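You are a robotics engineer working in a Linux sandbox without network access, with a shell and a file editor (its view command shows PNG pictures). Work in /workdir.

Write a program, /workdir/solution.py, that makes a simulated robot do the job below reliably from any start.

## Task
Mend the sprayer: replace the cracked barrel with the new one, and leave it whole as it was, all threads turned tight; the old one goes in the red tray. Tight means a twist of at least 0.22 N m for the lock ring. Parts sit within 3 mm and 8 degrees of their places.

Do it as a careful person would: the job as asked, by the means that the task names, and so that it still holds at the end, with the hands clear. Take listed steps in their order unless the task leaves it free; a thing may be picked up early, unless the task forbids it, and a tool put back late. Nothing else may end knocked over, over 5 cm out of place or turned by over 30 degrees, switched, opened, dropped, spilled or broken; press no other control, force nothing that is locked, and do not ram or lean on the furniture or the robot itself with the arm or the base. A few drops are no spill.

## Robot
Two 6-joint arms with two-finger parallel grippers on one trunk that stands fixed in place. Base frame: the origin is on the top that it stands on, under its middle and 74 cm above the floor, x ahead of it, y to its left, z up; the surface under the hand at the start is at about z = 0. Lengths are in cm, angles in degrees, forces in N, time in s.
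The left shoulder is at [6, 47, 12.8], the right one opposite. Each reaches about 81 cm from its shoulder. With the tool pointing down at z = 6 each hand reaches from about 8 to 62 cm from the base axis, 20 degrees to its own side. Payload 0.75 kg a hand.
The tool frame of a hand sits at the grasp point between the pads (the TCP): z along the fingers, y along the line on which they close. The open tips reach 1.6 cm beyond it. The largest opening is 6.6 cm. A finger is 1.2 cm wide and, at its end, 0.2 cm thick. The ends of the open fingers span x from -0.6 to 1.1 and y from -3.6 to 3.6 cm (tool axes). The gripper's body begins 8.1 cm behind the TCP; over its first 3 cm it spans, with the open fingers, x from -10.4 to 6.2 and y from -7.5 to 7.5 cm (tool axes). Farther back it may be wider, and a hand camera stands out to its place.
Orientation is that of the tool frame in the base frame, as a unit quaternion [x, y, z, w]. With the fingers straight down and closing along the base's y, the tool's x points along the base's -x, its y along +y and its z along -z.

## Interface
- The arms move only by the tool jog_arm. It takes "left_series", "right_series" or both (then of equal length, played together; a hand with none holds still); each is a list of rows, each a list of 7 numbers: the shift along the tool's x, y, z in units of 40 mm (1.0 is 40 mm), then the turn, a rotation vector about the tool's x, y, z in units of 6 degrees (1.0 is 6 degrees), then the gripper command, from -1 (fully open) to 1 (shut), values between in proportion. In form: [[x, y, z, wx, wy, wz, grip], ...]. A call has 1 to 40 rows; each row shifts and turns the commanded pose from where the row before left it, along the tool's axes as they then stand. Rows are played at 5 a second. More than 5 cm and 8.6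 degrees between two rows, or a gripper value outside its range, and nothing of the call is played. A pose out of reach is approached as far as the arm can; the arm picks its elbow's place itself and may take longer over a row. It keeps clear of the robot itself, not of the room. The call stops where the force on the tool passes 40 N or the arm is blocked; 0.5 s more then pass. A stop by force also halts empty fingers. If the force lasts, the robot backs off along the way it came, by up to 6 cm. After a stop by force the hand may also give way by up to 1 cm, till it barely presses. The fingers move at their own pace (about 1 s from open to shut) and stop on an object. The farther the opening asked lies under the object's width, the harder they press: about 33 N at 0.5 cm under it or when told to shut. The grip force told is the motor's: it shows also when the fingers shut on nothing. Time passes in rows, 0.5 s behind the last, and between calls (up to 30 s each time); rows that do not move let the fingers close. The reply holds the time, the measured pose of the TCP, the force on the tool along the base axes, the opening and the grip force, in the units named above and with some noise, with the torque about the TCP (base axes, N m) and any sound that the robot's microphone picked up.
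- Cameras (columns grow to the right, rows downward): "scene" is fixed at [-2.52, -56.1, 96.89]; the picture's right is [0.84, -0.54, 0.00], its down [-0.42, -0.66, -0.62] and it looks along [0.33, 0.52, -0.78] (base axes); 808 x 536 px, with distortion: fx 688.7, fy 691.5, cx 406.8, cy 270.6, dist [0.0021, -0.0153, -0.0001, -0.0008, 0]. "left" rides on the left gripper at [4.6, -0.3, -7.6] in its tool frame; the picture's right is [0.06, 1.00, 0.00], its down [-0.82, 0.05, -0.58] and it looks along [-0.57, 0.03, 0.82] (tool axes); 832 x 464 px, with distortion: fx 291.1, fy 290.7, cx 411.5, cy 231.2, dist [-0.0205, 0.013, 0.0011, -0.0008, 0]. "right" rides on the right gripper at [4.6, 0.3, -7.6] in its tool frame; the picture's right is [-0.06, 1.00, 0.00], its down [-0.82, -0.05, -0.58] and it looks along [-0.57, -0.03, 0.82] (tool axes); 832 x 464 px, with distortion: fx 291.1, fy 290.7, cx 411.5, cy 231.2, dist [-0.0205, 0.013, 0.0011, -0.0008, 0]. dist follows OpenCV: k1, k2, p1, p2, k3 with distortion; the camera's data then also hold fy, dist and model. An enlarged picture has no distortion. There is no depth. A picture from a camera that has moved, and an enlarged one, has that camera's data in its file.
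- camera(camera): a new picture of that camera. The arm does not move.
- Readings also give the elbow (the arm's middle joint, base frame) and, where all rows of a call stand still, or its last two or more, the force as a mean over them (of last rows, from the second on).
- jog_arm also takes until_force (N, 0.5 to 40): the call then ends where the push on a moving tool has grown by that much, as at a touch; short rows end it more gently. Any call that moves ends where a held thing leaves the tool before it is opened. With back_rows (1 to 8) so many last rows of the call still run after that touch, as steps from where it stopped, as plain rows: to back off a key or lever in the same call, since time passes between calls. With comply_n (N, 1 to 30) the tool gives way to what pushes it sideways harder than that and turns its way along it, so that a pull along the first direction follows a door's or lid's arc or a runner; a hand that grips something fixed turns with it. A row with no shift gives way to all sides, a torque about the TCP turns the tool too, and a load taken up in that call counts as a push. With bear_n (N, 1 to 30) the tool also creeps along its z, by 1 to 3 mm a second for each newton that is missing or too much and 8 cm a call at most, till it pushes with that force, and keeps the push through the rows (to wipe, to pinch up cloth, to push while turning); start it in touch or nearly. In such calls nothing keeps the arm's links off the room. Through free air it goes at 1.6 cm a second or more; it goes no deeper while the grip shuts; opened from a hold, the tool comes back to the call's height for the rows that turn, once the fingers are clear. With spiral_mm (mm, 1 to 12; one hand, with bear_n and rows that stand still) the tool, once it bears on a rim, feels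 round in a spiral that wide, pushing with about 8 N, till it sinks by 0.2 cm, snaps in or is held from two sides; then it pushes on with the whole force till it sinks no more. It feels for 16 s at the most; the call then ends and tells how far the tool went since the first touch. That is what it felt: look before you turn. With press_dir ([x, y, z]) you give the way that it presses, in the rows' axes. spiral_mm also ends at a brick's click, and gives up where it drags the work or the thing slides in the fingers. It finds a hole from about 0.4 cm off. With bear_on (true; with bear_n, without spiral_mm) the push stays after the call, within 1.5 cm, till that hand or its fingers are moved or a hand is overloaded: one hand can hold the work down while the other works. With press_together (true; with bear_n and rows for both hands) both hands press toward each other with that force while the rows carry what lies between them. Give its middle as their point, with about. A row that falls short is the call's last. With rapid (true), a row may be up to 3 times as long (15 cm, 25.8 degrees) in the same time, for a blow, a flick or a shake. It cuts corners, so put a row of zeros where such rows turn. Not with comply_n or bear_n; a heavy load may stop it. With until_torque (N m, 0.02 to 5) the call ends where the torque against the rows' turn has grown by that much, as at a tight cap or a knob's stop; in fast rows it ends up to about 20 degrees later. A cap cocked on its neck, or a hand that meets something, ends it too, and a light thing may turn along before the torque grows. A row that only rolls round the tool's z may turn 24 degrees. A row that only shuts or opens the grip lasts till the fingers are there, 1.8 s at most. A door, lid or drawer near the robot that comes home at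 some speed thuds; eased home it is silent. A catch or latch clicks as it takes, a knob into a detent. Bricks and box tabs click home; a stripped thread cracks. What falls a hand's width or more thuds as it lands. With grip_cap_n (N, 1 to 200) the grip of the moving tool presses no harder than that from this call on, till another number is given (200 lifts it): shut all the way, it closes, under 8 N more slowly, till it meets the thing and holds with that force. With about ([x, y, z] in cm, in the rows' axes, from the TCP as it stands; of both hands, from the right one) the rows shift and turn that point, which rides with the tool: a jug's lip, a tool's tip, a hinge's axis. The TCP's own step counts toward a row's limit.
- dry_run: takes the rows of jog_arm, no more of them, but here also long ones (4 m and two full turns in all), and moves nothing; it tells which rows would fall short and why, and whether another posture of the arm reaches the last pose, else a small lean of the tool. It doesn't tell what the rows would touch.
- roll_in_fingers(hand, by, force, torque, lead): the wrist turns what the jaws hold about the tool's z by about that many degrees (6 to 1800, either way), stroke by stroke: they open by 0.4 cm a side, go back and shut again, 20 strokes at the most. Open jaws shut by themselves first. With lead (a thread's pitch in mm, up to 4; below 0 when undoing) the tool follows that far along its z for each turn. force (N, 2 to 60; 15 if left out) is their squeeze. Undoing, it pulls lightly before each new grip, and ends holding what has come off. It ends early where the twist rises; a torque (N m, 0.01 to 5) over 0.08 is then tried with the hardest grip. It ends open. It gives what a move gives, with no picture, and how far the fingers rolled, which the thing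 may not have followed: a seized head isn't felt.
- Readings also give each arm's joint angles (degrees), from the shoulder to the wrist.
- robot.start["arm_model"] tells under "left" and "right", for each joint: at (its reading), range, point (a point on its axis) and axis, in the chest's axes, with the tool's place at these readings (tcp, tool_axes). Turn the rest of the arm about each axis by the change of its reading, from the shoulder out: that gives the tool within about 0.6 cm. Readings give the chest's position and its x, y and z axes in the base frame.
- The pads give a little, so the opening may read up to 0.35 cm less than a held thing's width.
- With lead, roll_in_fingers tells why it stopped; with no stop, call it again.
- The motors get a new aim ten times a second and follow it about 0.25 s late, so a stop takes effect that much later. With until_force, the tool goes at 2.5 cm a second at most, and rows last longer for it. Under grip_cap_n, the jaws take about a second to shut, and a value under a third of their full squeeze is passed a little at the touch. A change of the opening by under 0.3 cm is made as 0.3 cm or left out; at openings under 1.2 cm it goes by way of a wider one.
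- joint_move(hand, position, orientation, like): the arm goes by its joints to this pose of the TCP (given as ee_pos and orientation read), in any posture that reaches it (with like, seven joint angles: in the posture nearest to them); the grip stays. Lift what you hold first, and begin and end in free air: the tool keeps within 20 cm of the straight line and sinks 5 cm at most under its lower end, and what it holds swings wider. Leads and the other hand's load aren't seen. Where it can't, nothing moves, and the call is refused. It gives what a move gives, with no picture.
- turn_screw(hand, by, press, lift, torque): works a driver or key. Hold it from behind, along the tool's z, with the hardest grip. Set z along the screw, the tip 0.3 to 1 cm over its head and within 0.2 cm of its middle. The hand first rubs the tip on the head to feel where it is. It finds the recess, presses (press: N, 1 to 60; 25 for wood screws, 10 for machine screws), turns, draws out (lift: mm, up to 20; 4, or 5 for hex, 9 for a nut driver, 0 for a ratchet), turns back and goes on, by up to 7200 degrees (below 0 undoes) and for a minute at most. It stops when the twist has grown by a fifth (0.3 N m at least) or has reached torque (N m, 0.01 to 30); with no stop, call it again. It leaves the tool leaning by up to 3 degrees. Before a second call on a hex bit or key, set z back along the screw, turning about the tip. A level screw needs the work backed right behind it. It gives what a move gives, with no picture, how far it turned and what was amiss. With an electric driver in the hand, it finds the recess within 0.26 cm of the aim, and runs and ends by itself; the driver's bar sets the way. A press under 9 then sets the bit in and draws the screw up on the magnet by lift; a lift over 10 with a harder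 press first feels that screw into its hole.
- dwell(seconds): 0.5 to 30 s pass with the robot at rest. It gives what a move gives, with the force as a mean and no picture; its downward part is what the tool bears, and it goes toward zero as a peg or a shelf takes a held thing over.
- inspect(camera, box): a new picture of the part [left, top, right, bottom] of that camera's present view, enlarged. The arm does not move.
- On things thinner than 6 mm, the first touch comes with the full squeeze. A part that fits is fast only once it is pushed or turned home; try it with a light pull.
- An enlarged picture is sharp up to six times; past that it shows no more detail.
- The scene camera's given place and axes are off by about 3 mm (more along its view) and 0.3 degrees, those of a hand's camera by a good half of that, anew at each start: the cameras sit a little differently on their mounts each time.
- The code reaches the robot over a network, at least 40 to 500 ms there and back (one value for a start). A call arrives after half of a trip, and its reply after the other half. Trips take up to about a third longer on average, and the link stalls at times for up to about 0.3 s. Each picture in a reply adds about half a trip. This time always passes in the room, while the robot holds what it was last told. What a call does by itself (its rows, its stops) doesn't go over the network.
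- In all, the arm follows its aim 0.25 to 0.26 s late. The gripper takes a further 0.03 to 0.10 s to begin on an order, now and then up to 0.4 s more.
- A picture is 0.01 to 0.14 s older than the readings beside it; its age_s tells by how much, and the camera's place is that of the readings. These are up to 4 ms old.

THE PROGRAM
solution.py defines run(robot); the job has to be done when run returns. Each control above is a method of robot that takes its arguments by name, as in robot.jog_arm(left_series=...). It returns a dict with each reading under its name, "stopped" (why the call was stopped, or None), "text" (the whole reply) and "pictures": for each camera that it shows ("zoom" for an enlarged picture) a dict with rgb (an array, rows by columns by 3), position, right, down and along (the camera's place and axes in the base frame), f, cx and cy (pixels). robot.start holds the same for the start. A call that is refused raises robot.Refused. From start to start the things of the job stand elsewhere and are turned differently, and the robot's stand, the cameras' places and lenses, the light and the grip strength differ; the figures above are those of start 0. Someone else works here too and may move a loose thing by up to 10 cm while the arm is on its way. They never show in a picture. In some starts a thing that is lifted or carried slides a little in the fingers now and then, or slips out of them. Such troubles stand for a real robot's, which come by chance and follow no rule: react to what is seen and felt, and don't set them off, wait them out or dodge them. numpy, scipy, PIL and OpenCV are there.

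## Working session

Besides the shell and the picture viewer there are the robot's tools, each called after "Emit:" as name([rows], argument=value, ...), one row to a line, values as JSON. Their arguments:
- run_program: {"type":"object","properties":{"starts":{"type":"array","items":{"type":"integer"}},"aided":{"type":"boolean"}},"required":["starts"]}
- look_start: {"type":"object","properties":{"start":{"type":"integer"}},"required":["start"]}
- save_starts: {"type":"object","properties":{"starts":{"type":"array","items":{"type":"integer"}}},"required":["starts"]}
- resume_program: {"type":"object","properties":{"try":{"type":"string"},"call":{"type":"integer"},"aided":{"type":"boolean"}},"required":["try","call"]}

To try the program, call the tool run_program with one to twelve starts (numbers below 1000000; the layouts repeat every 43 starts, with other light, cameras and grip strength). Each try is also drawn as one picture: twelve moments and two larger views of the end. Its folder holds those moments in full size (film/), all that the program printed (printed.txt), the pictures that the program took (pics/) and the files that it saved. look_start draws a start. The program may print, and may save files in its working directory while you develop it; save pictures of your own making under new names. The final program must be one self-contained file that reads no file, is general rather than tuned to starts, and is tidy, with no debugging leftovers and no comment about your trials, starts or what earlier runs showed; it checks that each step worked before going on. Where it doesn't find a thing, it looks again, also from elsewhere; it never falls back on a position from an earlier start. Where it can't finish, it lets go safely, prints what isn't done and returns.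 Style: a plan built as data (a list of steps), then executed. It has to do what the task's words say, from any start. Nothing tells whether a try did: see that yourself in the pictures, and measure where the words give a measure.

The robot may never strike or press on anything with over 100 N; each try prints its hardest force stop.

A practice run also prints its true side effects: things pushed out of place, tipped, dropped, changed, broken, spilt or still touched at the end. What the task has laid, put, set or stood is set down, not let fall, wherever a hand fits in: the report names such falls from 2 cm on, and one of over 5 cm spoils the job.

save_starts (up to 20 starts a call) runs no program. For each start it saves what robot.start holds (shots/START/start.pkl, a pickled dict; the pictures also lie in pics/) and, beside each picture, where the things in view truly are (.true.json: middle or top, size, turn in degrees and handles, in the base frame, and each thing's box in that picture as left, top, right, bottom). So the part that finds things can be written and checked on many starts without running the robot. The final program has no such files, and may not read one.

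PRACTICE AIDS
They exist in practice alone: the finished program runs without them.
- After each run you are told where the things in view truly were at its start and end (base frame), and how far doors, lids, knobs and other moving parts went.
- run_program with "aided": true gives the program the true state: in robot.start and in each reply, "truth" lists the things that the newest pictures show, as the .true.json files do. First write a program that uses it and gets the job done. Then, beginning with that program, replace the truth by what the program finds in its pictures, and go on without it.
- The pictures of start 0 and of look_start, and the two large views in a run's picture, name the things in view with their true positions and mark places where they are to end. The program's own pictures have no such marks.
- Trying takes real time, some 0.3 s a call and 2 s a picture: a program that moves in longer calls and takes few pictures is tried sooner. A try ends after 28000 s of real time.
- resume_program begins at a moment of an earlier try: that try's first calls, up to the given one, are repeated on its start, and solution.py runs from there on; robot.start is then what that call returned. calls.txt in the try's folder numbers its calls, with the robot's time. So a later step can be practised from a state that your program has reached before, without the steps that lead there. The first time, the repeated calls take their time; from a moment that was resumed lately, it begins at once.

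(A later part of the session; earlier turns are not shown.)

```bash
cd /workdir && cat src/j_sprayer.py src/i_handling.py
```

```text
# ---------------------------------------------------------------- holding the sprayer

HANDLE_GRASPS = [Pose(HANDLE_BAR, pointing(180 + aside, pitch)).backed(0.2)
                 for aside in range(-75, 76, 15) for pitch in (15, 25, 35, 45)]
# What the right hand has to keep out of: the sprayer but for its bar, and the left hand turning over it.
ROUND_THE_HANDLE = BODY + HANDLE[:2] + lathe("black", (15, 3.5), (22.5, 7.0), (22.5, 11.0), (45, 11.0))


def on_table(pose):
    return standing(*pose.p[:2], pose.yaw)


class Holding(Handling):
    """The right hand slides the sprayer to where the left can work on it from above, and steadies it."""

    first_place = steadying = None  # where the sprayer stood, and the right hand's pose as it steadies it

    def survey(self):
        for arm in self.arms:
            self.go_home(arm)
        self.overlook(SPRAYER, TRAY, NEW_BARREL)
        for arm in (self.right, self.left):
            self.find(SPRAYER, [arm])
        self.find(TRAY, [self.left])
        self.find(NEW_BARREL)
        self.overlook()

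    def room_for_sprayer(self, spots, but=()):
        return np.minimum(self.bench.free_within[cells(spots)] + 0.5,
                          self.bench.distances(spots + UP, [SPRAYER, *but])) - SPRAYER.radius

    def scraping(self, targets):
        """By how much the sprayer would come too near something on its straight way to each target."""
        start = self.sprayer.p * (1, 1, 0)
        way = start + np.linspace(0, 1, 16)[:, None, None] * (targets - start)
        room = self.room_for_sprayer(way, [NEW_BARREL] * (self.work_place is None))
        wanted = np.minimum(2.0, room[0] + 0.2 * np.linalg.norm(way - start, axis=2))
        return (wanted - room).max(axis=0).clip(0)

    def rate_handle_grasps(self, target, but=()):
        arm, rows = self.right, []
        for grasp in HANDLE_GRASPS:
            rows.append([(self.sprayer @ grasp).backed(7)]
                        + [self.sprayer.toward(target, share) @ grasp for share in np.linspace(0, 1, 5)])
        ratings = self.rate(arm, rows, [SPRAYER, *but], HANDLE_OPENING)
        for k in np.flatnonzero(np.isfinite(ratings)):
            balls = arm.balls(postures_for(arm.side, rows[k])[-1], HANDLE_OPENING)[0]
            gaps = distance_to(ROUND_THE_HANDLE, target, balls[:, :3]) - balls[:, 3]
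            room = min(gaps[:10].min() + 1.5, gaps[10:].min())
            ratings[k] += (min(room, ROOMY) - ROOMY if room > 1 else -np.inf) - abs(HANDLE_GRASPS[k].axis[1])
        return ratings

    def choose_work_place(self, away_from=None):
        """The first choice is made before the new barrel is moved out of the way, and so ignores it."""
        spots = np.vstack([self.sprayer.p * (1, 1, 0), GRID[::2, ::2].reshape(-1, 3)])
        reach = self.left.reach_to(spots)
        headroom = np.minimum(self.bench.distances(spots + 27 * UP, [SPRAYER]), self.bench.room_at(spots + 27 * UP))
        spots = spots[(reach > 28) & (reach < 45.5) & (headroom > 13)]
        costs = (0.1 * np.linalg.norm(spots - self.sprayer.p, axis=1) + 2 * self.scraping(spots)
                 + 0.4 * (self.left.reach_to(spots) - 41).clip(0))
        if away_from:
            costs += 0.6 * (20 - distance_to(away_from.shape, self.bench.places[away_from], spots)).clip(0)
        cases = [(cost + abs(turned) / 30, *spot[:2], self.sprayer.yaw + turned)
                 for cost, spot in zip(costs, spots) for turned in (0, -35, 35, -70, 70)]
        ways = []
        for cost, *place in sorted(cases)[:300]:
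            if best_way(ways)[0] > ROOMY - 1 - cost:
                break
            ratings = self.rate_handle_grasps(standing(*place), [NEW_BARREL] * (self.work_place is None))
            ways.append((ratings.max() - cost, standing(*place)))
        if not np.isfinite(best_way(ways)[0]):
            raise Trouble("there is no place where both hands reach the sprayer")
        self.work_place = best_way(ways)[1]

    def grip_handle(self):
        self.right.shut(200)
        if not self.right.grips(HANDLE_WIDTH):
            raise Trouble("the fingers didn't close on the sprayer's handle")
        self.right.load, self.steadying = SPRAYER, self.right.pose

    def slide(self, target):
        arm, start = self.right, on_table(self.sprayer)
        grasp = start.inverse() @ arm.pose
        legs = int(np.divide(start.gap(target), (5, 15)).max()) + 1
        for share in np.arange(1, legs + 1) / legs:
            arm.move(start.toward(target, share) @ grasp)
            self.bench.places[SPRAYER], self.steadying = on_table(arm.pose @ grasp.inverse()), arm.pose
            if not arm.grips(HANDLE_WIDTH):
                raise Trouble("the sprayer's handle has slipped")

    def sight_sprayer(self, radius):
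        view = self.sight(self.left, SPRAYER, radius)
        if not view:
            raise Trouble("the left hand's camera doesn't find the sprayer")
        return view

    def stand_afresh(self):
        """Let the sprayer come to rest on its foot under the left hand's camera, and grip it as it stands."""
        self.right.open(HANDLE_OPENING)
        self.sight_sprayer(3.0)
        self.grip_handle()

    def take_handle(self, target):
        """Grip the handle in the way that best suits a slide to `target`."""
        arm, planned, ratings = self.right, self.sprayer, self.rate_handle_grasps(target)
        if not np.isfinite(ratings.max()):
            raise Trouble("the right hand doesn't get to the sprayer's handle")
        grasp = HANDLE_GRASPS[ratings.argmax()]
        arm.opening = HANDLE_OPENING
        self.travel(arm, (planned @ grasp).backed(7))
        if not self.watch(arm, SPRAYER, 3.0) or not self.sprayer.is_near(planned, 3.0, 15):
            raise Trouble("the sprayer isn't where it was")
        self.first_place = self.first_place or on_table(self.sprayer)
        arm.move((self.sprayer @ grasp).backed(2.5))
        arm.settle(self.sprayer @ grasp, 0.2)
        self.grip_handle()

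    def let_go_of_sprayer(self):
        if self.right.load is SPRAYER:
            self.right.load = None
            self.right.open(HANDLE_OPENING)
            self.right.move(self.right.pose.backed(7))

    def hold_sprayer(self, away_from=None):
        if self.right.load is SPRAYER:
            return
        self.go_home(self.left)
        self.overlook()
        self.choose_work_place(away_from)
        self.take_handle(self.work_place)
        self.slide(self.work_place)
        self.go_to_look(self.left, SPRAYER, self.sprayer(SPRAYER.middle))
        self.stand_afresh()
        if self.left.reach_to(self.sprayer.p) > 47:
            self.let_go_of_sprayer()
            raise Trouble("the sprayer didn't come along")

    def take_for(self, part, destination):
        """Pick a part up for a destination, first getting the right hand and the sprayer out of the way
        if that is needed. Returns the arm that has it."""
        way = self.way_to_take(part, destination)
        if not way and self.right.load is SPRAYER:
            self.let_go_of_sprayer()
            way = self.way_to_take(part, destination)
        if not way and distance_to(part.shape, self.bench.places[part], self.sprayer.p[None])[0] < 18:
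            self.hold_sprayer(away_from=part)
            self.let_go_of_sprayer()
            way = self.way_to_take(part, destination)
        if not way:
            self.bench.lose(part)
            raise Trouble(f"the {part.name} is out of the hands' reach")
        arm, place, grasp = way
        if arm is self.right:
            self.let_go_of_sprayer()
        self.pick_up(arm, part, place, grasp)
        return arm

    def is_at_hand(self, part):
        place = self.bench.places[part]
        return (place.tilt < 10 and bool(self.grasps(self.left, part, [0]))
                and (self.right.load is SPRAYER or self.awkwardness(part, place.p[None])[0] < HANDY))

    def bring(self, part):
        """Get a part to stand upright where the left hand can take it from above. That may take
        the right hand first, or laying it on its side if it is upside down."""
        for _ in range(5):
            if part not in self.bench.places:
                self.find(part)
            if self.is_at_hand(part):
                return
            self.park(self.take_for(part, self.parking))
        raise Trouble(f"the {part.name} doesn't get within the left hand's reach")

    def put_sprayer_back(self):
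        """Slide it to where it stood, or as far as that way is still free."""
        self.go_home(self.left)
        self.overlook(TRAY)
        way = [on_table(self.sprayer).toward(self.first_place, share) for share in np.linspace(0, 1, 20)]
        room = self.bench.distances(np.array([place.p for place in way]) + UP, [SPRAYER])
        blocked = np.flatnonzero(room < min(room[0], SPRAYER.radius) - 1)
        target = way[max(blocked[0] - 4, 0) if len(blocked) else -1]
        if not self.sprayer.is_near(target, 2.0, 8):
            if self.right.load is not SPRAYER:
                self.take_handle(target)
            self.slide(target)
        self.let_go_of_sprayer()
        self.find(SPRAYER, [self.right])
        if not self.sprayer.is_near(target, 3.0, 18):
            raise Trouble("the sprayer isn't back in its place")


# ---------------------------------------------------------------- picking up and setting down

HANDY = 2.5  # the most awkwardness of a spot where a part is left to wait
HANDLE_OPENING = 5.0


def comings(tool):
    """The poses that the hand passes as it comes to a part on the table and leaves."""
    return [tool.backed(7), tool, tool.raised(6)]


def opening_for(part):
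    return min(OPEN, part.width + 3.0)


def can_stand(hold):
    return hold.axis[2] < -0.1


def best_way(ways):
    return max(ways, key=lambda way: way[0], default=(-np.inf, None))


class Handling(Rig):
    """Carrying the round parts, with the fingers always closing along the part's own y."""

    work_place = None

    def grasps(self, arm, part, leans):
        """The best way to take a part from the table at each lean: (rating, the part's pose, grasp)."""
        ways = []
        askew = [(90, roll) for roll in (25, -25, 155, -155) if 90 in leans]
        for lean, roll in [*itertools.product(leans, (0, 180)), *askew]:
            grasp = part.grasp(lean, roll)
            angles = [angle for angle in range(-180, 180, 15) if lean or not roll]
            places = [self.bench.places[part].turned(angle) for angle in angles]
            able = [k for k, place in enumerate(places) if abs(place.R[2, 1]) < 0.1 and (place @ grasp).axis[2] < -0.2]
            ratings = self.rate(arm, [comings(places[k] @ grasp) for k in able], [part], opening_for(part))
            ratings += [0.6 * (angles[k] == 0) - lean / 100 - bool(roll % 180) for k in able]
            if able and np.isfinite(ratings.max()):
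                ways.append((ratings.max(), places[able[ratings.argmax()]], grasp))
        return sorted(ways, key=lambda way: -way[0])

    def awkwardness(self, part, spots):
        """How ill some spots on the table suit a part that is to wait for the left hand."""
        reach = self.left.reach_to(spots)
        work, sprayer = (np.linalg.norm((spots - pose.p)[:, :2], axis=1) for pose in (self.work_place, self.sprayer))
        crowd = np.minimum(self.bench.distances(spots + 9 * UP, [part]), self.bench.distances(spots, [part]) + 3)
        return (0.03 * work + 0.25 * (reach - 46).clip(0) + 0.25 * (25 - reach).clip(0)
                + 0.25 * (18 - np.minimum(work, sprayer)).clip(0) + 0.25 * (11 - crowd).clip(0)
                + 0.08 * (10 - spots[:, 0]).clip(0))

    def ways_down(self, arm, part, hold, places, costs, into=None):
        """The best of some poses to set a part down in: (rating, pose)."""
        tools = [place @ hold.inverse() for place in places]
        ratings = self.rate(arm, [comings(tool) for tool in tools], [part, into], opening_for(part)) - costs
        return ratings.max(), places[ratings.argmax()]

    def parking(self, arm, part, hold, haste=0.0):
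        """Where on the bare table an arm can best leave a part: (rating, pose). It is left upright if the
        fingers came from its top end, else lying so that they can. `haste` is the cost of a centimetre's way."""
        spots = GRID[::2, ::2].reshape(-1, 3)
        bare = self.bench.bare_within[cells(spots)]
        able = (bare > part.radius + 1) & (self.bench.distances(spots, [part]) > part.radius + 3)
        able &= arm.reach_to(spots) < 57 + 20 * length(hold.axis[:2])
        spots = spots[able]
        awkwardness = self.awkwardness(part, spots)
        costs = awkwardness + (awkwardness > 0.9 * HANDY) + 0.3 * (part.radius + 4 - bare[able]).clip(0)
        costs += haste * np.linalg.norm((spots - arm.pose.p)[:, :2], axis=1)
        tilt = 0 if can_stand(hold) else 90
        order = np.argsort(costs)[:400]
        for some in (order[first:first + 20] for first in range(0, len(order), 20)):
            places = [part.resting(*spot[:2], tilt, yaw) for spot in spots[some] for yaw in range(0, 360, 30)]
            drawbacks = costs[some].repeat(12)
            if tilt:
                next_takes = [comings(place @ part.grasp(55)) for place in places]
                drawbacks += ROOMY - self.rate(arm, next_takes, [part], opening_for(part))
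            way = self.ways_down(arm, part, hold, places, drawbacks)
            if np.isfinite(way[0]):
                return way
        return -np.inf, None

    def close_on(self, arm, part, grasp):
        arm.shut(part.squeeze)
        if arm.read("grip_width") > part.width + 0.3 and grasp.axis[2] < -0.8:
            arm.open(opening_for(part))
            arm.settle(arm.pose.raised(0.35), 0.15)
            arm.shut(part.squeeze)
        if not arm.grips(part.width):
            raise Trouble(f"the fingers didn't close on the {part.name}")
        arm.hold = part.hold_after(grasp)

    def pick_up(self, arm, part, place, grasp):
        self.bench.places[part] = place
        arm.opening = opening_for(part)
        self.travel(arm, (place @ grasp).backed(7))
        for radius, back in ((3.0, 3.2), (0.8, 0.0)):
            if not self.watch(arm, part, radius):
                self.bench.lose(part)
            seen = self.bench.places.get(part)
            if not seen or length(seen.p - place.p) > 4 or angle_between(seen.axis, place.axis) > 25:
                raise Trouble(f"the {part.name} isn't where it was")
            place = self.bench.places[part] = Pose(seen.p, swing(place.axis, seen.axis) @ place.R)
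            goal = (place @ grasp).backed(back)
            arm.move(goal.backed(1.0))
            arm.settle(goal, 0.2 + 0.1 * back)
        self.close_on(arm, part, grasp)
        self.bench.places.pop(part)
        arm.load = part
        arm.move(arm.pose.raised(4))

    def way_to_take(self, part, destination):
        """The arm, the part's pose and the grasp that best suit `destination`, which rates an arm
        and its hold as `parking` does; None if there are none. Grasps that can stand the part up come first."""
        for leans in ([lean for lean in part.holds if lean < 90], [lean for lean in part.holds if lean >= 90]):
            rating, way = best_way([
                (rating + destination(arm, part, part.hold_after(grasp))[0] - 5 * bool(arm.load), (arm, place, grasp))
                for arm in self.arms for rating, place, grasp in self.grasps(arm, part, leans)[:5]])
            if np.isfinite(rating):
                return way
        return None

    def check_hold(self, arm, view, free=True):
        """See how the load now sits in the fingers: it may have slid between them or, if it hangs free, swung."""
        if not arm.holds_part:
            raise Trouble(f"the {arm.load.name} has slipped")
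        fits, step = [], 4 + 25 / arm.load.height
        for drop, swung in itertools.product((0, 0.9), (0, step, -step, 2 * step, -2 * step) if free else (0,)):
            guess = (arm.pose @ Pose(PAD, turn([0, swung, 0])) @ Pose(-PAD) @ arm.hold).raised(-drop)
            fits.append(fit_outline(view, arm.load.shape, guess, arm.pose(PAD), (0.3, 0.35, 4 if free else 1, 0.1), 0.8,
                                    self.bench.placed()))
            if fits[0].quality > 0.85:
                break
        fit = max(fits, key=lambda fit: fit.support - 0.6 * angle_between(fit.pose.axis, arm.load_pose.axis))
        if fit:
            arm.hold = arm.pose.inverse() @ fit.pose

    def set_down(self, arm, place):
        """Lower the load, from over its place, till it rests there, and leave it."""
        part = arm.load
        arm.settle((place @ arm.hold.inverse()).raised(1.3), 0.4)
        arm.creep(-UP, 3.0, 3.0)
        if not arm.holds_part or abs(arm.load_pose.p[2] - place.p[2]) > 1.2:
            raise Trouble(f"the {part.name} didn't come to rest")
        self.bench.places[part] = as_it_rests(part, arm.load_pose)
        arm.load = None
        arm.open(opening_for(part))
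        arm.move(arm.pose.backed(6))
        if not self.sight(arm, part, 1.5):
            self.bench.lose(part)

    def park(self, arm, haste=0.0):
        place = self.parking(arm, arm.load, arm.hold, haste)[1]
        if place is None:
            raise Trouble(f"there is no room to set the {arm.load.name} down")
        self.travel(arm, (place @ arm.hold.inverse()).raised(4))
        self.check_hold(arm, self.view(arm))
        self.set_down(arm, place)
```

```bash
cd /workdir && cat src/g_arm.py src/h_rig.py
```

```text
# ---------------------------------------------------------------- moving an arm

JOINT_DOUBT = vec(0.6, 0.6, 0.8, 1.5, 1.5, 3.5)  # how far a joint may be off its reading
JOINT_PLAY = vec(0.12, 0.48, 0.4, 0.1, 0.16, 0.12)  # how far it trails its command
FAST, BRISK, SLOW, CREEP = 4.0, 2.5, 1.2, 0.4  # cm a row


class Trouble(Exception):
    """Something didn't go as meant."""


class Arm:
    """One arm. Its joints are truly off their readings by `errors`, which it learns from what its
    camera sees; all poses given to it and by it are true ones. `slack` is where each joint stands
    in its play, and `hold` the pose of `load` in the tool's axes."""

    def __init__(self, robot, side, readings):
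        self.robot, self.side, self.readings = robot, side, readings
        self.shoulder = SHOULDERS[side]
        self.errors, self.doubt = np.zeros(6), np.diag(JOINT_DOUBT ** 2)
        self.slack = np.zeros(6)
        self.opening = OPEN
        self.load, self.hold = None, None
        self.mount_error = None
        self.camera_view(robot.start["pictures"][side])

    def read(self, name):
        return self.readings[f"{self.side}_{name}"]

    @property
    def posture(self):
        return np.delete(self.read("joint angles"), 2) * MIRRORS[self.side] + self.errors

    @property
    def pose_as_read(self):
        return Pose(self.read("ee_pos"), Rotation.from_quat(self.read("orientation")).as_matrix())

    @property
    def pose(self):
        error = tool_at(self.side, self.posture - self.errors).inverse() @ tool_at(self.side, self.posture)
        return self.pose_as_read @ error

    @property
    def load_pose(self):
        return self.pose @ self.hold

    @property
    def holds_part(self):
        return isinstance(self.load, Part) and self.read("grip_width") > 0.5

    @property
    def twist(self):
        """The torque that the hand feels against a positive roll."""
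        return -float(np.dot(self.read("moment"), self.pose.axis))

    def reach_to(self, points):
        return np.linalg.norm((points - self.shoulder)[..., :2], axis=-1)

    def balls(self, postures, opening=None):
        load = []
        if isinstance(self.load, Part):
            load = np.c_[self.hold(self.load.balls[:, :3]), self.load.balls[:, 3]]
        opening = self.read("grip_width") if opening is None else opening
        return arm_balls(self.side, postures, opening, load)

    def camera_view(self, picture):
        """A picture of this hand's camera, taken just now, with the camera in its true place."""
        view = View(picture, self.pose_as_read.inverse())
        if self.mount_error is None and self.load is None:
            self.mount_error = mount_error(view, self.read("grip_width"))
        view.pose = self.pose @ view.pose.shifted(0 if self.mount_error is None else self.mount_error)
        return view

    def learn(self, seen, true, doubts):
        """Correct the joint errors by a pose that was seen and is known within `doubts`.
        Returns the change that this makes to everything that the hand's camera saw."""
        def offset(a, b):
            return np.r_[b.p - a.p, turn_of(b.R @ a.R.T)]

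        before, posture = self.pose, self.posture
        relative = tool_at(self.side, posture).inverse() @ seen
        slope = np.array([offset(seen, tool_at(self.side, posture + e) @ relative) for e in np.eye(6)]).T
        doubt = self.doubt + np.diag((0.15 * JOINT_DOUBT) ** 2)
        gain = doubt @ slope.T @ np.linalg.inv(slope @ doubt @ slope.T + np.diag(np.square(doubts)))
        self.errors = self.errors + gain @ offset(seen, true)
        self.doubt = doubt - gain @ slope @ doubt
        return self.pose @ before.inverse()

    def jog(self, steps, **options):
        """Play steps (shift and turn, in the tool's axes). Returns whether a torque stop that was asked for came."""
        grip = 1 - 2 * self.opening / OPEN
        rows = [[*map(float, np.divide(step, (4, 4, 4, 6, 6, 6))), grip] for step in steps]
        for first in range(0, len(rows), 40):
            before = self.posture
            try:
                reply = self.robot.jog_arm(**{f"{self.side}_series": rows[first:first + 40]}, **options)
            except self.robot.Refused as refusal:
                raise Trouble(f"a move of the {self.side} arm was refused: {refusal}")
            self.readings.update(reply)
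            moved, stopped = self.posture - before, reply["stopped"]
            self.slack = np.where(np.abs(moved) > 0.15, np.sign(moved) * JOINT_PLAY, self.slack)
            if stopped and "until_torque" in options and "torque" in stopped:
                return True
            if stopped:
                raise Trouble(f"the {self.side} arm was stopped: {stopped}")
            if "out of reach" in reply["text"]:
                break
        return False

    def glide(self, path, pace):
        """Go through a row of poses, the first being where the hand is, easing in and out."""
        gaps = map(Pose.gap, path, path[1:])
        efforts = np.cumsum([0] + [max(shift / pace, angle / 7.5, 1e-4) for shift, angle in gaps])
        count = int(efforts[-1] + 2.6) if efforts[-1] > 0.5 else 1
        speeds = np.minimum(1, 0.4 * np.minimum(np.arange(count) + 1, count - np.arange(count)))
        marks = np.interp(efforts[-1] * np.cumsum(speeds) / speeds.sum(), efforts, np.arange(len(path)))
        poses = path[:1] + [path[int(mark)].toward(path[int(np.ceil(mark))], mark % 1) for mark in marks]
        steps = [a.inverse() @ b for a, b in zip(poses, poses[1:])]
        self.jog([np.r_[step.p, turn_of(step.R)] for step in steps])

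    def pass_through(self, postures, pace):
        self.glide([tool_at(self.side, posture - self.errors) for posture in postures], pace)

    def follow(self, corners, pace):
        """Go by straight lines between postures."""
        self.pass_through(along_corners(corners), pace)
        self.slack = np.sign(corners[-1] - corners[-2]) * JOINT_PLAY

    def move(self, goal, pace=SLOW):
        """Go straight to a pose nearby. Joints that turn back first take up their play."""
        start, end = (posture_for(self.side, pose) for pose in (self.pose, goal))
        if start is None or end is None:
            return self.glide([self.pose, goal], pace)
        change = end - start
        take_up = (np.abs(change) > 0.3 * JOINT_PLAY) * (np.sign(change) * JOINT_PLAY - self.slack)
        self.slack = (self.slack + change + take_up).clip(-JOINT_PLAY, JOINT_PLAY)
        self.pass_through([start, start + take_up, end + take_up], pace)

    def settle(self, goal, within):
        """Go to a pose, and go on correcting till the soft joints have got the load's foot, or the fingers, there."""
        tip = self.hold.p if self.holds_part else np.zeros(3)
        for _ in range(4):
            miss = length((goal(tip) - self.pose(tip)) * (1, 1, 0.6))
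            if miss < within and self.pose.gap(goal)[1] < 0.4 + 4 * within:
                return
            self.move(goal)

    def roll(self, angle, rate=20.0, **options):
        count = max(1, int(np.ceil(abs(angle) / rate)))
        return self.jog([(0, 0, 0, 0, 0, angle / count)] * count, **options)

    def bear(self, force, seconds, way, roll=0.0):
        """Creep one way for so long, pushing no harder than `force`. Returns how far the hand went."""
        start, steps = self.pose, np.zeros((int(5 * seconds), 6))
        steps[:2, 5] = roll / 2
        self.jog(steps, bear_n=force, press_dir=(way @ start.R).tolist())
        return float((self.pose.p - start.p) @ way)

    def creep(self, way, depth, force):
        """Go one way till something holds the hand back, by about `depth` at the most."""
        self.move(self.pose.shifted(0.35 * way))
        while depth > 0:
            seconds = np.clip(1.0 + depth / (0.4 * force), 1.2, 4.0)
            gone = self.bear(force, seconds, way)
            depth -= gone
            if gone < 0.08 * force * seconds:
                return

    def open(self, opening=OPEN):
        self.opening = opening
        self.jog([np.zeros(6)])

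    def shut(self, force):
        self.opening = 0.0
        self.jog([np.zeros(6)] * 2, grip_cap_n=force)

    def grips(self, width):
        return abs(self.read("grip_width") - width) < 0.3


# ---------------------------------------------------------------- getting about and finding things

ROOMY = 3.0
SEARCH_SPOTS = [vec(x, y, 0) for x, y in ((28, 0), (28, -22), (28, 24), (12, -14), (12, 18), (44, -10), (44, 16),
                                          (28, 44), (28, -38), (20, 66))]


def as_it_rests(thing, pose):
    """A fitted pose, made plumb if the thing stands and level about its axis if it lies."""
    middle = pose(thing.middle)
    if 30 < pose.tilt < 150:
        R = spin(bearing(pose.axis)) @ turn([0, pose.tilt, 0])
    else:
        R = swing(pose.axis, UP * np.sign(pose.axis[2])) @ pose.R
    return Pose(middle - R @ thing.middle, R)


class Rig:
    """Both arms, the cameras and the bench. An arm that holds nothing waits at home while the other moves."""

    def __init__(self, robot):
        self.robot, self.bench = robot, Bench()
        readings = dict(robot.start)
        self.left, self.right = self.arms = [Arm(robot, side, readings) for side in ("left", "right")]

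    @property
    def sprayer(self):
        return self.bench.places[SPRAYER]

    def other(self, arm):
        return self.right if arm is self.left else self.left

    def gaps(self, arm, postures, but=(), opening=None):
        """For each posture and ball of the arm: the gap to what is known by shape, and to the rest."""
        balls = arm.balls(postures, opening)[:, :-4]
        centres, radii = balls[..., :3], balls[..., 3]
        known, other = self.bench.distances(centres, but), self.other(arm)
        if other not in but:
            theirs = other.balls(other.posture)[0]
            to_other = (cdist(centres.reshape(-1, 3), theirs[:, :3]) - theirs[:, 3]).min(axis=1)
            known = np.minimum(known, to_other.reshape(radii.shape))
        return known - radii, self.bench.room_at(centres) - radii

    def rate(self, arm, choices, but=(), opening=None):
        """How good each choice (a row of poses) is: about the room it leaves, in cm; -inf if it won't do.
        The fingers and their load may come close to the table and into what is only charted."""
        rows = [postures_for(arm.side, poses) for poses in choices]
        able = [k for k, postures in enumerate(rows) if postures is not None]
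        ratings = np.full(len(choices), -np.inf)
        if able:
            but = [*but] + [self.other(arm)] * (self.other(arm).load is None)
            known, rest = self.gaps(arm, np.vstack([rows[k] for k in able]), but, opening)
            tips = known.shape[1] - len(PALM_BALLS) - 10
            room = np.minimum(np.minimum(known, rest)[:, tips:].min(axis=1), known[:, :tips].min(axis=1) + 1)
            room = np.where(room > 0.3, room.clip(0, ROOMY) + 0.3 * rest[:, :10].min(axis=1).clip(-2, 1), -np.inf)
            ratings[able] = room.reshape(len(able), -1).min(axis=1) - [strain(rows[k]) for k in able]
        return ratings

    def shortfall(self, arm, leg, ends):
        """By how much a leg of a route comes too near something.
        Near the route's ends it may be as tight as they are."""
        postures = np.vstack([ends, along_corners(leg)])
        tcp = links(arm.side, postures)[3]
        slack = 0.2 * cdist(tcp[:2], tcp)[..., None]
        return max(((gap[:2, None] + slack).min(axis=0).clip(None, ROOMY) - gap).max()
                   for gap in self.gaps(arm, postures))

    def route(self, arm, *ends):
        """The corners of a short way between two postures that keeps clear of things, or None."""
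        over = [lifted(arm.side, end, *how) for end in ends for how in itertools.product((14, 21, 28, 35), (0, 10, 20))]
        aloft = [np.r_[swung, -25, 90, wrist] for swung in (ends[0][0], ends[1][0], 0)
                 for wrist in (ends[0][3:], ends[1][3:], (0, 90, 0))]
        corners = np.vstack([ends, np.unique(np.round(over + aloft, 1), axis=0)])
        costs, tried = cdist(corners / JOINT_STEPS, corners / JOINT_STEPS) + 4, set()
        while True:
            total, onward = dijkstra(costs, indices=1, return_predecessors=True)
            if np.isinf(total[0]):
                return None
            way = [0]
            while way[-1] != 1:
                way.append(onward[way[-1]])
            untried = {tuple(sorted(leg)) for leg in zip(way, way[1:])} - tried
            if not untried:
                return corners[way]
            for a, b in untried:
                shortfall = self.shortfall(arm, corners[[a, b]], ends)
                costs[[a, b], [b, a]] += 30 * max(shortfall - 0.4, 0) if shortfall < ROOMY - 0.8 else np.inf
            tried |= untried

    def cross(self, arm, goal):
        """Go to a pose through free air."""
        end = posture_for(arm.side, goal)
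        corners = None if end is None else self.route(arm, arm.posture, end)
        if corners is None:
            raise Trouble(f"the {arm.side} arm finds no clear way to {goal.p.round(1)}")
        arm.follow(corners, BRISK if arm.load else FAST)
        if not arm.pose.is_near(goal, 4, 12):
            raise Trouble(f"the {arm.side} arm didn't get to {goal.p.round(1)}")

    def go_home(self, arm):
        home = Pose(arm.shoulder * (1, 1, 0) + (23, 0, 33), pointing(0))
        if not arm.pose.is_near(home, 6, 6):
            self.cross(arm, home)

    def travel(self, arm, goal):
        if self.other(arm).load is None:
            self.go_home(self.other(arm))
        self.cross(arm, goal)

    def go_to_look(self, arm, thing, point, aside=0):
        """Bring the hand's camera to where it sees a point, from `aside` of the shoulder's bearing."""
        choices, drawbacks = [], []
        for swung, back, above in itertools.product((0, -25, 25, -50, 50), (12, 18, 24, 32), (0, 5, 10)):
            heading = bearing(point - arm.shoulder) + aside + swung
            height = max(21, thing.height + 3) + above
            pose = Pose(point * (1, 1, 0) + spin(heading) @ (-back, 0, height), pointing(heading))
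            eye = pose(CAMERA_PLACE)
            hidden = cast(self.bench.placed(thing) + [(TRUNK, Pose())], eye, unit(point - eye)[None])[0][0]
            choices.append([pose])
            drawbacks.append(abs(swung) / 50 + back / 12 + above / 10 + 3 * (hidden < length(point - eye)))
        ratings = self.rate(arm, choices) - drawbacks
        if np.isfinite(ratings.max()):
            self.travel(arm, choices[ratings.argmax()][0])
        return np.isfinite(ratings.max())

    def view(self, arm=None):
        """A new picture from a hand's camera, or from the scene camera."""
        name = arm.side if arm else "scene"
        picture = self.robot.camera(camera=name)["pictures"][name]
        view = arm.camera_view(picture) if arm else View(picture)
        for each in self.arms:
            balls = arm_balls(each.side, each.posture, each.read("grip_width"))[0] + (0, 0, 0, 0.6)
            view.block_by_balls(balls[-14:] if each is arm else balls)
        for hull, side in itertools.product(FINGER_HULLS if arm else (), (-1, 1)):
            view.block_by_hull(arm.pose((hull + (0, arm.read("grip_width") / 2 + 0.1, 0)) * (1, side, 1)))
        return view

    def locate(self, view, thing, radius, wary=False):
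        """Fit a thing within `radius` of where it was; if it isn't there, anywhere in the view.
        When `wary`, a find elsewhere counts only if it is close by, in full sight and clear."""
        def improve(fit, guesses, reach):
            for guess in guesses:
                if fit.merit < thing.convincing:
                    new = fit_outline(view, self.bench.shape(thing), guess, guess(thing.middle), freedom, reach, others)
                    fit = best([fit, self.bench.weigh(view, thing, new)])[0]
            return fit

        def polish(fit):
            return improve(fit, thing.second_guesses(fit.pose, view.pose.p), 0.1) if fit.quality > 0.4 else fit

        others = self.bench.placed(thing) + [(arm.load.shape, arm.load_pose) for arm in self.arms if arm.holds_part]
        pose, freedom = self.bench.places.get(thing), (radius, 0.3 + 0.1 * radius, 0.7 + 0.5 * radius, 6)
        near = polish(improve(NO_FIT, thing.guesses(pose), radius)) if pose else NO_FIT
        if near.merit > 0.65:
            return near
        found = polish(self.bench.hunt(view, thing, 52 if wary else np.inf))
        return near if wary and min(found.merit, found.share) < 0.7 else best([near, found])[0]

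    def sight(self, arm, thing, radius):
        """Look at a thing with a hand's camera and note its place. The sprayer, while it stands free,
        also shows the arm how it is off. Returns the view, or None if the thing isn't seen."""
        view, before = self.view(arm), self.bench.places.get(thing)
        fit = self.locate(view, thing, radius, wary=isinstance(thing, Part))
        if not fit:
            return None
        if thing is not SPRAYER:
            self.bench.note(thing, as_it_rests(thing, fit.pose))
        elif self.right.load is SPRAYER and self.right.grips(HANDLE_WIDTH):
            self.bench.note(thing, fit.pose)
        else:
            stayed = before and not arm.errors.any() and before.is_near(fit.pose, 4.5, 12)
            true, level = (before, 1.0) if stayed else (fit.pose, 20.0)
            middle = Pose(thing.middle)
            change = arm.learn(fit.pose @ middle, standing(*true(thing.middle)[:2], true.yaw) @ middle,
                               (level, level, 0.25, 0.7, 0.7, 1.2 * level))
            view.pose = change @ view.pose
            self.bench.note(thing, as_it_rests(thing, change @ fit.pose))
        return view

    def watch(self, arm, thing, radius):
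        """Sight a thing, and do so again if it has shifted: it may still be on the move."""
        for _ in range(4):
            before, view = self.bench.places.get(thing), self.sight(arm, thing, radius)
            if not view or before and length((self.bench.places[thing].p - before.p)[:2]) < 0.9:
                break
        return view

    def overlook(self, *things):
        """Chart the table from the scene camera, after noting where it shows these things."""
        view = self.view()
        for thing in things:
            fit = self.locate(view, thing, 3.0)
            if fit:
                self.bench.places[thing] = as_it_rests(thing, fit.pose)
        self.bench.chart(view, "scene")

    def looks_for(self, thing):
        """The points to look at for a thing, and from how far aside: where it last was,
        where the scene camera shows it, then all over."""
        def all_round(pose):
            return [(pose(thing.middle) * (1, 1, 0) + thing.middle, aside) for aside in (0, 50, -50) if pose]

        last = self.bench.last_pose(thing)
        yield from all_round(last)
        self.overlook(thing)
        if self.bench.places.get(thing) is not last:
            yield from all_round(self.bench.places.get(thing))
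        yield from itertools.product(SEARCH_SPOTS, (0,))
        yield from itertools.product(SEARCH_SPOTS, (60,))

    def find(self, thing, arms=None):
        """Get a close look at a thing."""
        arms = arms or [arm for arm in self.arms if arm.load is None]
        for point, aside in self.looks_for(thing):
            arm = min(arms, key=lambda arm: arm.reach_to(point) - 10 * (arm is self.left))
            if self.go_to_look(arm, thing, point, aside):
                view = self.sight(arm, thing, 4.0)
                if view:
                    return self.bench.chart(view, "hand")
        if isinstance(thing, Part):
            self.bench.lose(thing)
        raise Trouble(f"the {thing.name} is nowhere to be seen")
```

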